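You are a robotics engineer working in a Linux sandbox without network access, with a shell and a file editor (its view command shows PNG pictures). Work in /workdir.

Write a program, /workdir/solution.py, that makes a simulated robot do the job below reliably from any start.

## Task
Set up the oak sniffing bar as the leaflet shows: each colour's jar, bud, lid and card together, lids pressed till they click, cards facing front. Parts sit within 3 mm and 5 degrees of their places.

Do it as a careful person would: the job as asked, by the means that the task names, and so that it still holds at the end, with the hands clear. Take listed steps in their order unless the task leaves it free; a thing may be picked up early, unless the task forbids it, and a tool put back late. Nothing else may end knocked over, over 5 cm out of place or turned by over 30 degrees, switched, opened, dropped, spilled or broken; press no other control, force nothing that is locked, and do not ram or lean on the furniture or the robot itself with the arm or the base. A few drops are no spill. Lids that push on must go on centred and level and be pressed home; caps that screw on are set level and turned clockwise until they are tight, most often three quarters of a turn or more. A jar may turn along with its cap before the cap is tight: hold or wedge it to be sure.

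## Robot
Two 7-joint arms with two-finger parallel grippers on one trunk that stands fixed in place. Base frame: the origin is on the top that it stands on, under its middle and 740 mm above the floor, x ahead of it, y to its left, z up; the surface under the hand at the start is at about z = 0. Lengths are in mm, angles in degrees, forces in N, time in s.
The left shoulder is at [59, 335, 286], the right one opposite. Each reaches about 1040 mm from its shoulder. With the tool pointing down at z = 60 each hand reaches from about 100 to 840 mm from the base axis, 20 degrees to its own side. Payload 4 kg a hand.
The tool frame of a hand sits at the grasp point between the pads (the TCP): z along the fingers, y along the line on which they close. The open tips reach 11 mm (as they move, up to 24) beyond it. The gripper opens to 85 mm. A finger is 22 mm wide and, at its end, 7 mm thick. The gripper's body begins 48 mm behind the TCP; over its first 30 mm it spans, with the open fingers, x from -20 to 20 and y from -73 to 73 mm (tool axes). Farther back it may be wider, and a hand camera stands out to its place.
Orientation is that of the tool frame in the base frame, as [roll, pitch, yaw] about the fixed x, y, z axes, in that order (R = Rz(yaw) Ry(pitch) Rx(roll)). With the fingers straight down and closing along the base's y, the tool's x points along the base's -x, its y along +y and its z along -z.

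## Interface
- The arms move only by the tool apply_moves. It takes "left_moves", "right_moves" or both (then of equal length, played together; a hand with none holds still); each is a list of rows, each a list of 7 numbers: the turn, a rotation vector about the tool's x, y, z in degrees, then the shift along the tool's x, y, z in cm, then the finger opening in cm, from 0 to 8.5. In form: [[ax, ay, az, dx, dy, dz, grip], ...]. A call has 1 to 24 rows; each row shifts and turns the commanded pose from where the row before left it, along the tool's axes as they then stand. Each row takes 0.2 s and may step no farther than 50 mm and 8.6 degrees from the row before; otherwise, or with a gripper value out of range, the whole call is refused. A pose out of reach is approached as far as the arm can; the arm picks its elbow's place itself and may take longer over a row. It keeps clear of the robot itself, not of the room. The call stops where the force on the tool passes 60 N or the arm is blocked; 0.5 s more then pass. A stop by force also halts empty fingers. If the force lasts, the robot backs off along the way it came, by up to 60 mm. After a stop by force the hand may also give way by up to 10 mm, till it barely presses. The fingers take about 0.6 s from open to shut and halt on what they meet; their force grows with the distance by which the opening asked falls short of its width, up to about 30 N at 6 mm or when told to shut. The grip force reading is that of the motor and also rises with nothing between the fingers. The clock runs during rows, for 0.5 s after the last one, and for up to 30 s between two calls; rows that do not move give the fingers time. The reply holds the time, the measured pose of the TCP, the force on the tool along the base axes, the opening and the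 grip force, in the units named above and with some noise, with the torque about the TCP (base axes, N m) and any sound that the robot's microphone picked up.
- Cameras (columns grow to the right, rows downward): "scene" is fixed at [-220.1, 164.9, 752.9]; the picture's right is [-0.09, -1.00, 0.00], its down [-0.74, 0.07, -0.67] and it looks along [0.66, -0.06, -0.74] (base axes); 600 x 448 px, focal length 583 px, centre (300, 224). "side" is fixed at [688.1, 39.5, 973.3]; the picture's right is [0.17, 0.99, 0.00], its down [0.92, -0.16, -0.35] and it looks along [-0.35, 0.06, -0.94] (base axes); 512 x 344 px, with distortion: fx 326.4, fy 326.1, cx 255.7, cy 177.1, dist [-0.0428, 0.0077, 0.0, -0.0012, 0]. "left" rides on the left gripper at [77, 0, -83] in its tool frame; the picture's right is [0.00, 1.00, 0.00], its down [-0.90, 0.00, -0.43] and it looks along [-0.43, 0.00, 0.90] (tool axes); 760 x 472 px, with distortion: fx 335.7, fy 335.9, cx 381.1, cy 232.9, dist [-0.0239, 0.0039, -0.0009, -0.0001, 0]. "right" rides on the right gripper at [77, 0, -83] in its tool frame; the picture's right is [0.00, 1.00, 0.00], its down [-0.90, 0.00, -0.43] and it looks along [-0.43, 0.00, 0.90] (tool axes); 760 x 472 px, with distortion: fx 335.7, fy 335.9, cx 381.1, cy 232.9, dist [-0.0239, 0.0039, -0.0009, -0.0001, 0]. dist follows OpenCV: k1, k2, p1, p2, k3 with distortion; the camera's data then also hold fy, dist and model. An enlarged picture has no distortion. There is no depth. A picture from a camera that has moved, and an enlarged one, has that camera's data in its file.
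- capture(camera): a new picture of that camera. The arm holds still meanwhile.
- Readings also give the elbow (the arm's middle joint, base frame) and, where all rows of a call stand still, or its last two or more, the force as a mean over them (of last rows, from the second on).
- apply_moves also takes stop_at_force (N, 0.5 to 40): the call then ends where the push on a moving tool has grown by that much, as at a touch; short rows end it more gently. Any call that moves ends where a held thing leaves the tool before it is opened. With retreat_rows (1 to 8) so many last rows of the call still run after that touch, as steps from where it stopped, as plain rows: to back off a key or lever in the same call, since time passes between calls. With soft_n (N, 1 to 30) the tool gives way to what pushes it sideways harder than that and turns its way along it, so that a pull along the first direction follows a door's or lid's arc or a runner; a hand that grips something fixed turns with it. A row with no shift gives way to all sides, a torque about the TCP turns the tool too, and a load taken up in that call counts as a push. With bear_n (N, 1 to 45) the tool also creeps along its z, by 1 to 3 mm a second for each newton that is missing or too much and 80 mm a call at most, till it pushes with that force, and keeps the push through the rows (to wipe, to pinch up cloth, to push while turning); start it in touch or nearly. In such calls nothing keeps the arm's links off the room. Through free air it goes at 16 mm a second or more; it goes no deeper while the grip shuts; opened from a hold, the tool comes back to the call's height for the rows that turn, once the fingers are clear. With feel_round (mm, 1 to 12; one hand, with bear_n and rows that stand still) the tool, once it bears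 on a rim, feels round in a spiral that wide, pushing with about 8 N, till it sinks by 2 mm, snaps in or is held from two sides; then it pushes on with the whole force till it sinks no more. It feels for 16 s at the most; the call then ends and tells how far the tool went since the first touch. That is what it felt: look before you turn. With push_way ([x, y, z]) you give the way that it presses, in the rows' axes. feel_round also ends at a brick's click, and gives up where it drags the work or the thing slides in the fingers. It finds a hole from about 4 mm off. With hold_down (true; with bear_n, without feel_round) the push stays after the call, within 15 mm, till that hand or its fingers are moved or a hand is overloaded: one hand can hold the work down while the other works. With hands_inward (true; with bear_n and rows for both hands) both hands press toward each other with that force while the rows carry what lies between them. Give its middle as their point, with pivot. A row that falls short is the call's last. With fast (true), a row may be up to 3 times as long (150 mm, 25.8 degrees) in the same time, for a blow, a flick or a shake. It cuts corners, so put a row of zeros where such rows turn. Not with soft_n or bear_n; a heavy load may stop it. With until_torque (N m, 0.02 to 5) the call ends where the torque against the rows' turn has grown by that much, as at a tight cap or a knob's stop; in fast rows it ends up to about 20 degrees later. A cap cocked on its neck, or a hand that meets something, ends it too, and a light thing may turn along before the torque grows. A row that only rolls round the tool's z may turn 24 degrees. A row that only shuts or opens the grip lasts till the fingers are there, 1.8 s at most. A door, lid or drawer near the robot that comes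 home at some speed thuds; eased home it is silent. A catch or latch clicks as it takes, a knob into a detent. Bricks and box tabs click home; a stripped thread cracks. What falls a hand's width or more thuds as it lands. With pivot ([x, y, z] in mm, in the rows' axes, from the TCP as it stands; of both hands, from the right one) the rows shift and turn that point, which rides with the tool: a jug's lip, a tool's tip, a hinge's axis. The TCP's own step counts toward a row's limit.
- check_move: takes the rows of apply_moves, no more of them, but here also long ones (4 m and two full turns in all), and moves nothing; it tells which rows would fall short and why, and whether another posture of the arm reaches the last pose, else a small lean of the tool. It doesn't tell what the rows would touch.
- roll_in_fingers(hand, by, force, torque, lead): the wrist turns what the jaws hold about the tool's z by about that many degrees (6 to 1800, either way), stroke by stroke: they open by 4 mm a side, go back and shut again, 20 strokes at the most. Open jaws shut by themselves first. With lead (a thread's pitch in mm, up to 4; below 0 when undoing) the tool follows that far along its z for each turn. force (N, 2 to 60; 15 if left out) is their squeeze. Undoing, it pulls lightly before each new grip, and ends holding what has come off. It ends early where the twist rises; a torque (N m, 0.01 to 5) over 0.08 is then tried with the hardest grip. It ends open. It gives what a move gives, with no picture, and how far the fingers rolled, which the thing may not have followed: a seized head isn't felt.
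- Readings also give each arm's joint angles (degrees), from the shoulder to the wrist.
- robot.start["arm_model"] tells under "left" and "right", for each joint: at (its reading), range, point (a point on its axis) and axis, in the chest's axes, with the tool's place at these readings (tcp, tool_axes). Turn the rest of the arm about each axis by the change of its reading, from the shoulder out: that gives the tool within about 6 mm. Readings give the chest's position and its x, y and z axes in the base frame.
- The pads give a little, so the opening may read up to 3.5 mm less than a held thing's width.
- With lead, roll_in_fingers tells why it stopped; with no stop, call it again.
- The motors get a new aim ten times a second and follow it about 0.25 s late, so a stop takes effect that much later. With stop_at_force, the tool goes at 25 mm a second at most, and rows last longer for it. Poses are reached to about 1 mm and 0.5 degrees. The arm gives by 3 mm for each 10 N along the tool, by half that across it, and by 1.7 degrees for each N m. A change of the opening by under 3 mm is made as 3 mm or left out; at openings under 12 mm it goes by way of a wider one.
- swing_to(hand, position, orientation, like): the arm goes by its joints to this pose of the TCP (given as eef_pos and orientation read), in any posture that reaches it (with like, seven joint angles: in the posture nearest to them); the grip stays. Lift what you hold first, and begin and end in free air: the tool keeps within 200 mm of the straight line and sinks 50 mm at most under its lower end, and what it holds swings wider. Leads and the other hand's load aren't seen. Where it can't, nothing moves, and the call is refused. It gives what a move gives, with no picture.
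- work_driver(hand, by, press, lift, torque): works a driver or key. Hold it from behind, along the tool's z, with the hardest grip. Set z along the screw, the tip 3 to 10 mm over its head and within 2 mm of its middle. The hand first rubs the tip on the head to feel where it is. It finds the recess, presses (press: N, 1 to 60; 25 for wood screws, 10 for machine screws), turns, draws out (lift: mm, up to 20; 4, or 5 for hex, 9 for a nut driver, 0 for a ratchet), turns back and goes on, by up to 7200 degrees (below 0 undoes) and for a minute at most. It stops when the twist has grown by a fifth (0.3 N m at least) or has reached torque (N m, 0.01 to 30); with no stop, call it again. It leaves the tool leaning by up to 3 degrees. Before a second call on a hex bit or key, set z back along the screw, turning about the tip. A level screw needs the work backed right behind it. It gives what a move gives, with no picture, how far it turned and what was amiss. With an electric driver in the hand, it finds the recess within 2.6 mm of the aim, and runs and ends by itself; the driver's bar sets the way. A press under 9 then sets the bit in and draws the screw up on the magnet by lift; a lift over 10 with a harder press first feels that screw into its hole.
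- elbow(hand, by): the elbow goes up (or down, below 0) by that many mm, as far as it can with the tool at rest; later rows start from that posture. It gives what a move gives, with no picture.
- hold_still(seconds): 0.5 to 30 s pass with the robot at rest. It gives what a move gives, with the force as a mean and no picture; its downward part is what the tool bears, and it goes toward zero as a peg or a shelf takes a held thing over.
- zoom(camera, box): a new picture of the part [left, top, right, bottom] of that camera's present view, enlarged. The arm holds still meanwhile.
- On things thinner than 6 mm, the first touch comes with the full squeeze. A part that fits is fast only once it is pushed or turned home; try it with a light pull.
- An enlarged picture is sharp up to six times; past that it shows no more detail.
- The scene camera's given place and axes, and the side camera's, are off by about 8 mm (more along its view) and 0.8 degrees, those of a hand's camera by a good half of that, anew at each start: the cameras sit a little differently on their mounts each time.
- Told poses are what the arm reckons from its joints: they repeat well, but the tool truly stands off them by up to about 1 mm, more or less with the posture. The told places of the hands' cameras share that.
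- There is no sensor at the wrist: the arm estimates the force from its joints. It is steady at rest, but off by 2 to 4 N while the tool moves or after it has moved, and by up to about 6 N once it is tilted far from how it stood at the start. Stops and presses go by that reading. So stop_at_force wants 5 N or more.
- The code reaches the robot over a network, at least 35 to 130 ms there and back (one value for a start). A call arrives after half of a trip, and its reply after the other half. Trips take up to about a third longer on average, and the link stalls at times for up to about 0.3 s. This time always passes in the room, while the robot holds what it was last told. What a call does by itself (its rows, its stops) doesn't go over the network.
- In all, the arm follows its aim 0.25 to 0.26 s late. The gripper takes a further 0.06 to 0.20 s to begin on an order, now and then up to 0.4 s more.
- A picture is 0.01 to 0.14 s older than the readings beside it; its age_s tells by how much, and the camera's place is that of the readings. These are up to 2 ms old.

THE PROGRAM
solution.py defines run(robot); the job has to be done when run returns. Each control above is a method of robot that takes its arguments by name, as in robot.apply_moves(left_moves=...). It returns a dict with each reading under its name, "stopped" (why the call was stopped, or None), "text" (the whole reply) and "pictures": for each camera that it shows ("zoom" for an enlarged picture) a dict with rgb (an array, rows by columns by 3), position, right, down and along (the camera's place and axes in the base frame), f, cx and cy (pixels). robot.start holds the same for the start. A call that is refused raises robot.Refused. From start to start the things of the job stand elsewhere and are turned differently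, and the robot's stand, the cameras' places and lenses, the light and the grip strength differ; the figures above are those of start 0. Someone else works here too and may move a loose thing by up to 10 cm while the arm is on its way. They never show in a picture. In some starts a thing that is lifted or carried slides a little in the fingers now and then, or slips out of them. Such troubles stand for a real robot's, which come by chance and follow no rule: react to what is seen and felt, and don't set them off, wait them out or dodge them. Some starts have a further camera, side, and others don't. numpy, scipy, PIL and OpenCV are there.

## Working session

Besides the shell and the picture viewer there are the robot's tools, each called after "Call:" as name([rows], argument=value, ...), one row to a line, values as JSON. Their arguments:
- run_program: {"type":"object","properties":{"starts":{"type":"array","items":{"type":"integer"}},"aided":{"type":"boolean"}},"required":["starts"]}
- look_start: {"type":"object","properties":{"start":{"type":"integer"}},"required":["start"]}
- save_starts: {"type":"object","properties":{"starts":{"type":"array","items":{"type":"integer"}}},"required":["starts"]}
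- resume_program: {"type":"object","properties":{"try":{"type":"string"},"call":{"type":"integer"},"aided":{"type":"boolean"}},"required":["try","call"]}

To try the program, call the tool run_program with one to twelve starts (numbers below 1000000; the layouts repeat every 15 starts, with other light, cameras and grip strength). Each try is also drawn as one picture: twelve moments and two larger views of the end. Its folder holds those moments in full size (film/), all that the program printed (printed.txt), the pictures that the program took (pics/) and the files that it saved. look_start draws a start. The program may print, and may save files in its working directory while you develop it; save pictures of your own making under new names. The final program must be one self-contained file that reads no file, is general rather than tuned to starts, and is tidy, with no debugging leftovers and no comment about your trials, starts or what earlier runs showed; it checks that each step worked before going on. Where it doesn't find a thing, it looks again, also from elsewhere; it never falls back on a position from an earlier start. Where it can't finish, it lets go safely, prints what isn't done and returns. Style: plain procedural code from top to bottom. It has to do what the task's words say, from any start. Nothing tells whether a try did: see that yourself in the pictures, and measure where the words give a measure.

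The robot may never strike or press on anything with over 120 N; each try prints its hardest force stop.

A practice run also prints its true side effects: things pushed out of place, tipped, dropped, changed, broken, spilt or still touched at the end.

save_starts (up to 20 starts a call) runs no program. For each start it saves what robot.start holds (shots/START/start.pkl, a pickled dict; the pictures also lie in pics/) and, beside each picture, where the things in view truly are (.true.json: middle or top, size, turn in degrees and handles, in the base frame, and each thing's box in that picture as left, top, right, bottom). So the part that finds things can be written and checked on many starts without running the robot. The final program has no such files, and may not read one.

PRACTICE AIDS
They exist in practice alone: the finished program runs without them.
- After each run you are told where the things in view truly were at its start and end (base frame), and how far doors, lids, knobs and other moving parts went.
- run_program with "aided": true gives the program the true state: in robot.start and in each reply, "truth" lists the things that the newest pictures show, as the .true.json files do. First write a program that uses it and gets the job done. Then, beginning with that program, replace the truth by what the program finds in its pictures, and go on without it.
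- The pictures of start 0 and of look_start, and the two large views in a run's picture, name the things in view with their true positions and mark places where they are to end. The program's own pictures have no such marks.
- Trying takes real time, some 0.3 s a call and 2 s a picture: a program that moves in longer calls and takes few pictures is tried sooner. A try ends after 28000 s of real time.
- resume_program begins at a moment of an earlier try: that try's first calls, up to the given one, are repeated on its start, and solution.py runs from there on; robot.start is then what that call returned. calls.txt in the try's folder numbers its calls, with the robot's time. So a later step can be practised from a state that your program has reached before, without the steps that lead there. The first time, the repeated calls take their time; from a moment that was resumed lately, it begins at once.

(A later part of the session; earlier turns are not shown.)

```bash
cd /workdir; sed -n 1,420p solution.py
```

```text
"""Sets up the oak sniffing bar in the leaflet's order: jars, buds, lids, cards.

Lengths are in mm and angles in degrees. A pose is [x, y, z, yaw, pitch, roll] in the base frame.
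A thing's pose is that of the middle of its underside; its front faces its own -y, a bud's narrow end its +x.
A hand's pose is that of its TCP, with z up along the wrist, y along the closing line and the camera towards -x.
"""
from collections import Counter
from contextlib import suppress
from types import SimpleNamespace

import cv2
import numpy as np
from scipy.optimize import least_squares
from scipy.spatial.transform import Rotation

COLOURS = ("green", "orange", "purple")
SIDE = {"left": 1, "right": -1}
OTHER = {"left": "right", "right": "left"}
HAND_TO_TOOL = np.diag([-1.0, 1.0, -1.0])
SHOULDER_X, SHOULDER_Y, WRIST_LENGTH = 60, 330, 309

BAR_TOP, STATION_PITCH, JAR_RIM, TRAY_FLOOR, TRAY_RIM, CARD_IN_HOLDER = 26, 96, 67, 4, 8, 5
SEATS = {"jar": (-8, 15), "bud": (-8, 35), "lid": (-8, 61), "card": (42, 15)}
ROUND = ("jar", "lid")

# The kind "flat" is a card that has fallen over. Its length lies along x; face down, its colour is "bright".
# The kind "lying" is a jar on its side. Its axis lies along x, and its pose is that of its coloured foot.
WIDTH = {"jar": 50, "bud": 12, "lid": 56, "card": 3, "flat": 70, "lying": 50}
HEIGHT = {"jar": 52, "bud": 19, "lid": 16, "card": 115, "flat": 3, "lying": 50}
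TIP_HEIGHT = {"jar": 25, "bud": 3, "lid": 3, "card": 88, "flat": -3, "lying": 14}
OPEN = {"jar": 68, "bud": 31, "lid": 72, "card": 22, "flat": 82, "lying": 70}
ENTRY = {"jar": 11, "bud": 32, "lid": 6, "card": 11}

# Grips on a bud: the height of the fingertips and the openings to try. Only the first fits deep into a jar.
BY_SHOULDERS, BY_SIDES = (16.8, np.arange(13.5, 10, -0.125)), (4.5, np.arange(20.75, 18, -0.2))

# How far the shut fingers can move inside a jar, along the hand's x and y.
ROOM_IN_JAR = 4.5, 7.2

# The turn of a bud's lumpy outline, seen from above, against its long axis.
BUD_OUTLINE_SKEW = -1

# The correlation of their lumps from which two pictures count as showing the same side of a bud.
SAME_SIDE = 0.46

# Solids: pose of the middle, half sizes, and the radius by which the outline is rounded outwards.
SHAPES = {
    "jar": [((0, 0, 26, 0, 0, 0), (0, 0, 26), 25)],
    "bud": [((0, 0, 10, 0, 0, 0), (6, 0, 10), 11)],
    "lid": [((0, 0, 8, 0, 0, 0), (0, 0, 8), 28)],
    "card": [((0, 0, 58, 0, 0, 0), (35, 3, 58), 0)],
    "flat": [((0, 0, 2, 0, 0, 0), (58, 35, 2), 0)],
    "lying": [((0, 0, 25, 0, 0, 0), (42, 25, 25), 0)],
    "bar": [((0, 0, 13, 0, 0, 0), (150, 62, 14), 0)],
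    "holder": [((0, 0, 13, 0, 0, 0), (46, 50, 13), 0)],
    "leaflet": [((0, -29, 133, 0, 0, -27), (210, 4, 149), 8), ((0, 67, 133, 0, 0, 12.5), (210, 4, 136), 8),
                ((0, 20, 50, 0, 0, 0), (210, 70, 50), 0)],
    "robot": [((0, 0, 30, 0, 0, 0), (0, 0, 30), 50), ((-20, 0, 80, 0, 0, 0), (90, 28, 32), 0),
              ((-70, 0, 405, 0, -15, 0), (0, 0, 320), 24),
              ((60, 330, 170, 0, 0, 0), (0, 0, 170), 52), ((60, -330, 170, 0, 0, 0), (0, 0, 170), 52)],
}

# The pose of the leaflet's sloping face, with x across and y up the sheet.
LEAFLET_FACE = np.array([0, -96.5, 0, 0, 0, 63])

# Tints: range of hue, range of saturation, least brightness, and the mix of red, green and blue that marks an edge.
TINTS = {
    "green": ((67, 143), (0.25, 2), 0.12, (-1, 1.3, -0.3)),
    "orange": ((-9, 26), (0.45, 2), 0.12, (1, -1, 0)),
    "purple": ((240, 296), (0.25, 2), 0.12, (0.2, -1.2, 1)),
    "oak": ((25, 41), (0.42, 2), 0.12, (1, 0, -1)),
    "amber": ((12, 40), (0.6, 2), 0.12, (1, 0, -1)),
    "white": ((-9, 369), (-1, 0.42), 0.25, (0, 0, 1)),
    "bright": ((-9, 369), (-1, 0.25), 1.2, (0, 0, 1)),
}
BUD_TINTS = {"green": "green", "orange": "amber", "purple": "purple"}

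# The search for a thing: the grid and the turns on which it begins, and the score that counts as a find.
SEARCH = {"bar": (9, range(0, 360, 6), 0.6), "leaflet": (12, range(0, 360, 6), 0.6),
          "holder": (8, range(0, 180, 12), 0.5), "jar": (5, range(1), 0.68), "lid": (4, range(1), 0.8),
          "bud": (3, range(0, 180, 20), 0.84), "card": (4, range(0, 360, 6), 0.75),
          "flat": (5, range(0, 360, 9), 0.3), "lying": (5, range(0, 180, 15), 0.4)}

# How widely the search for a fallen part varies its yaw, pitch and roll.
TUMBLE = {"jar": (0, 0, 0), "lying": (15, 20, 0), "lid": (0, 15, 15), "flat": (15, 20, 12)}

# Poses of the left hand from which to look over the table; the right hand mirrors them.
LOOKOUTS = [(260, 170, 430, 170), (450, 170, 430, 0)]
MORE_LOOKOUTS = [(430, 330, 430, 90), (600, 120, 430, -110), (330, 60, 430, -80)]

# Where the hands meet to pass a part.
MEETING = 380, 0, 380

# How many points of its edges must agree with a picture for a thing to count as measured.
AGREEING = {"bar": 55, "jar": 24, "lid": 40, "card": 65}

S = SimpleNamespace()


class Trouble(Exception):
    """A step did not work out."""


# ---------------------------------------------------------------- geometry

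def pose(*values):
    return np.array(list(values) + [0] * (6 - len(values)), float)


def axes(p):
    return Rotation.from_euler("ZYX", p[3:], degrees=True).as_matrix()


def pose_of(position, rotation):
    return np.r_[position, Rotation.from_matrix(rotation).as_euler("ZYX", degrees=True)]


def to_world(p, points):
    return np.asarray(points, float) @ axes(p).T + p[:3]


def to_local(p, points):
    return (np.asarray(points, float) - p[:3]) @ axes(p)


def compose(p, q):
    return pose_of(to_world(p, q[:3]), axes(p) @ axes(q))


def inverse(p):
    return pose_of(to_local(p, [0, 0, 0]), axes(p).T)


def raised(p, height):
    return p + pose(0, 0, height)


def wrap(angle):
    return (angle + 180) % 360 - 180


def lattice(xs, ys, zs):
    return np.stack(np.meshgrid(xs, ys, zs, indexing="ij"), -1).reshape(-1, 3).astype(float)


def circle(radius, z, count=24):
    a = np.arange(count) * 2 * np.pi / count
    return np.c_[radius * np.cos(a), radius * np.sin(a), np.full(count, z)]


def station(colour):
    return (COLOURS.index(colour) - 1) * STATION_PITCH


def seat(kind, colour):
    """Where a part belongs, by the bar's latest pose."""
    return compose(S.places["bar", None], pose(station(colour), *SEATS[kind]))


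# ---------------------------------------------------------------- moving

def command(name, **arguments):
    try:
        reply = getattr(S.robot, name)(**arguments)
    except S.robot.Refused as refusal:
        raise Trouble(f"{name} was refused: {refusal}")
    if "left_eef_pos" in reply:
        S.readings = reply
    S.clicks += "snap" in str(reply.get("heard"))
    return reply


def reading(hand, name):
    return S.readings[f"{hand}_{name}"]


def hand_pose(hand):
    tool = Rotation.from_euler("xyz", reading(hand, "orientation"), degrees=True).as_matrix()
    return pose_of(reading(hand, "eef_pos"), tool @ HAND_TO_TOOL)


def between(start, goals, step, turn):
    """Poses from start through the goals, no farther apart than step and turn."""
    poses = [start]
    for goal in goals:
        change = goal - poses[-1]
        count = int(max(np.linalg.norm(change[:3]) / step, np.abs(change[3:]).sum() / turn)) + 1
        poses += list(np.linspace(poses[-1], goal, count + 1)[1:])
    return poses


def rows_along(hand, goals, step, turn):
    poses = between(hand_pose(hand), goals, step, turn)
    rows = []
    for a, b in zip(poses, poses[1:]):
        tool = axes(a) @ HAND_TO_TOOL
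        spin = Rotation.from_matrix(tool.T @ axes(b) @ HAND_TO_TOOL).as_rotvec(degrees=True)
        rows.append(np.r_[spin, (b - a)[:3] @ tool / 10, S.opening[hand] / 10].tolist())
    return rows


def play(hand, rows, **options):
    for first in range(0, len(rows), 24):
        reply = command("apply_moves", **{hand + "_moves": rows[first:first + 24]}, **options)
        if reply["stopped"]:
            break
    return reply


def set_opening(hand, *openings):
    """Moves the fingers to each of the openings in turn."""
    S.opening[hand] = openings[-1]
    play(hand, [[0, 0, 0, 0, 0, 0, opening / 10] for opening in np.repeat(openings, 2).tolist()])


def shift(hand, goal, step=30, **options):
    """A straight move that turns the hand the short way round."""
    now = hand_pose(hand)
    goal = pose(*goal[:3], now[3] + wrap(goal[3] - now[3]), *goal[4:])
    return play(hand, rows_along(hand, [goal], step, 6), **options)


def lift(hand, height, step=20):
    goal = raised(hand_pose(hand), height)
    if shift(hand, goal, step)["stopped"] and (S.load[hand] or shift(hand, goal, step)["stopped"]):
        raise Trouble("the hand lost its load or was stopped on its way up")


def lower(hand, z, force, step=4):
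    """Goes straight down to z or to a touch; tells how far above z the hand stays."""
    now = hand_pose(hand)
    shift(hand, raised(now, z - now[2]), step, stop_at_force=force)
    return hand_pose(hand)[2] - z


def settle(hand, goal, point=(0, 0, 0), across=0.5, up=2):
    """Moves to a nearby pose until the given point of the hand is within so much of its place, or up to a touch."""
    for _ in range(5):
        error = to_world(hand_pose(hand), point) - to_world(goal, point)
        if np.hypot(*error[:2]) < across and abs(error[2]) < up and abs(wrap(hand_pose(hand)[3] - goal[3])) < 0.5:
            return
        if "force" in str(shift(hand, goal, 10, stop_at_force=12)["stopped"]):
            return


# ---------------------------------------------------------------- keeping clear

def finger_reach(opening):
    """How far the fingertips reach below the TCP."""
    return np.sqrt(57 ** 2 - (opening / 2 - 6.3) ** 2) - 33


def hand_points(opening):
    """Points on the outside of the fingers, the gripper, its camera and the wrist."""
    tip, half = -finger_reach(opening), opening / 2
    outline = [(11, half, tip), (11, half + 7, tip), (11, half + 14, tip + 14), (14, half + 19, tip + 30),
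               (18, half + 26, tip + 46), (20, 56 + opening / 5, 48), (20, 56 + opening / 5, 70)]
    parts = [lattice((-x, 0, x), (-y, y), [z]) for x, y, z in outline]
    parts += [lattice((-20, 20), (-30, 0, 30), [50]), lattice((-102, -80, -58), (-25, 0, 25), (60, 90, 125)),
              lattice([68], (-30, 0, 30), (90, 120, 150))]
    return np.vstack(parts + [circle(50, z, 12) for z in range(80, 340, 32)])


def load_points(hand):
    """Points on what the hand holds, in the hand's frame."""
    if S.load[hand] is None:
        return np.zeros((0, 3))
    kind, grasp = S.load[hand]
    middle, half, radius = SHAPES[kind][0]
    core = lattice(*[np.unique([-h, 0, h]) for h in half]) + middle[:3]
    return to_world(grasp, (core[:, None] + circle(radius, 0, 8)).reshape(-1, 3))


def solids(ignore=()):
    things = {**S.places, **{part: seat(*part) for part in S.done}, ("robot", None): pose()}
    return [(compose(place, pose(*middle)), half, radius) for name, place in things.items() if name not in ignore
            for middle, half, radius in SHAPES[name[0]]]


def clearance(poses, points, obstacles):
    cloud = np.vstack([to_world(p, points) for p in poses])
    least = np.inf
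    for middle, half, radius in obstacles:
        out = np.maximum(np.abs(to_local(middle, cloud)) - half, 0)
        least = min(least, np.hypot(np.maximum(np.hypot(out[:, 0], out[:, 1]) - radius, 0), out[:, 2]).min())
    return least


def polar(hand, point):
    """Distance and bearing from the hand's shoulder."""
    x, y = point[0] - SHOULDER_X, point[1] - SIDE[hand] * SHOULDER_Y
    return np.array([np.hypot(x, y), np.degrees(np.arctan2(y, x))])


def wrist_polar(hand, p):
    return polar(hand, to_world(p, (0, 0, WRIST_LENGTH)))


def unwrapped(hand, goal):
    """The goal with its yaw on the turn that keeps the arm's last joint in range, and that joint's angle there."""
    now = hand_pose(hand)
    swing = wrist_polar(hand, goal)[1] - wrist_polar(hand, now)[1]
    neutral = now[3] + swing + SIDE[hand] * reading(hand, "joint angles")[6]
    twist = wrap(goal[3] - neutral)
    return pose(*goal[:3], neutral + twist, *goal[4:]), abs(twist)


def route(hand, goal, below=0):
    """Poses that lead up, round the shoulder and down to the goal, or None. The arm must also reach below it."""
    now, goal = hand_pose(hand), unwrapped(hand, goal)[0]
    points = np.vstack([hand_points(S.opening[hand]), load_points(hand)])
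    lowest = 88 - min((points @ axes(p)[2]).min() for p in (now, goal))
    sweep = np.linspace(now, goal, 7)
    distance, bearing = np.linspace(polar(hand, now), polar(hand, goal), 7).T
    arc = sweep.copy()
    arc[:, 0] = SHOULDER_X + distance * np.cos(np.radians(bearing))
    arc[:, 1] = SIDE[hand] * SHOULDER_Y + distance * np.sin(np.radians(bearing))
    obstacles, tries = solids(), 0
    margin = min(18, clearance([raised(p, max(lowest - p[2], 0)) for p in (now, goal)], points, obstacles) - 1)
    for floor in lowest + np.array([0, -28, 25, 50, 90, 140, 210]):
        for way in (sweep.copy(), arc.copy()):
            way[:, 2] = np.maximum(way[:, 2], floor)
            if clearance(between(way[0], way[1:], 15, 10), points, obstacles) < max(margin, 4):
                continue
            rows = rows_along(hand, [*way, goal, raised(goal, -below)], 400, 90)
            if "short" not in command("check_move", **{hand + "_moves": rows})["text"]:
                return [*way, goal]
            tries += 1
            if tries == 6:
                return None
    return None


def follow(hand, way):
    reply = play(hand, rows_along(hand, way + way[-1:], 40, 8))
    if reply["stopped"]:
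        raise Trouble(reply["stopped"])
    now = hand_pose(hand)
    if np.linalg.norm(now[:3] - way[-1][:3]) > 12 or abs(wrap(now[3] - way[-1][3])) > 4:
        S.awkward.append((hand, way[-1]))
        raise Trouble("the arm fell short of its goal")


def travel(hand, goal):
    """Takes the hand to the goal if there is a clear way; tells whether it did."""
    use(hand)
    way = route(hand, goal)
    if way:
        follow(hand, way)
    return bool(way)


def unwind(hand):
    """Raises an arm and brings it into its elbow-up posture in front of its shoulder, if need be bit by bit."""
    position, posture = [400, SIDE[hand] * SHOULDER_Y, 430], [0, 10, 0, 70, 0, 100, 0]
    lift(hand, position[2] - hand_pose(hand)[2], 40)
    try:
        command("swing_to", hand=hand, position=position, orientation=[180, 0, 0], like=posture)
    except Trouble:
        if way := route(hand, pose(*position, 180)):
            follow(hand, way)
        for step in np.linspace(reading(hand, "joint angles"), posture, 6)[1:].tolist():
            command("swing_to", hand=hand, position=position, orientation=[180, 0, 0], like=step)


def park(hand):
    goal = pose(230, SIDE[hand] * 590, 450, 180 + SIDE[hand] * 57)
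    with suppress(Trouble):
        if way := route(hand, goal):
            return follow(hand, way)
    unwind(hand)
    if way := route(hand, goal):
        follow(hand, way)


def use(hand):
    """One arm works at a time; the other waits at its side."""
    if S.active != hand:
        park(S.active)
        S.active = hand


def usable_hands():
    """The hands that may go to work, the active one first."""
    return [S.active] if S.load[S.active] else sorted(SIDE, key=lambda hand: hand != S.active)


def failures_at(hand, p):
    """How often the hand was held up at much the same place and turn."""
    return sum(other == hand and np.hypot(*(p - q)[:2]) < 20 and abs(wrap(p[3] - q[3])) < 40 for other, q in S.awkward)


def choices(options, opening, above, ignore, hands):
    """Pairs of a hand and one of the poses, the roomiest and easiest first."""
    points, obstacles, ranked = hand_points(opening), solids(ignore), []
    for option in options:
        room = clearance([raised(option, z) for z in np.linspace(0, above, 6)], points, obstacles)
        for hand in hands:
            if room > 3 and 248 < wrist_polar(hand, option)[0] < 700:
                strain = max(unwrapped(hand, option)[1] - 100, 0) / 8 + abs(option[4]) / 2
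                cost = strain + 60 / min(room, 20) + 6 * (hand != S.active) + 20 * failures_at(hand, option)
                ranked.append((cost, hand, option))
    return [entry[1:] for entry in sorted(ranked, key=lambda entry: entry[0])]


def approach(options, opening, above, ignore, hands=None):
    """Takes a hand to so much above the best of the poses that it can reach; tells the hand and that pose."""
    hands = hands or usable_hands()
    for count in (8, 24, 90):
        best = choices(options, opening, above, ignore, hands)[:count]
        for hand, option in sorted(best, key=lambda choice: choice[0] != best[0][0]):
            use(hand)
            if S.load[hand] is None:
                S.opening[hand] = opening
            way = route(hand, raised(option, above), above)
            if way:
                follow(hand, way)
                return hand, option
        if best:
            with suppress(Trouble):
```

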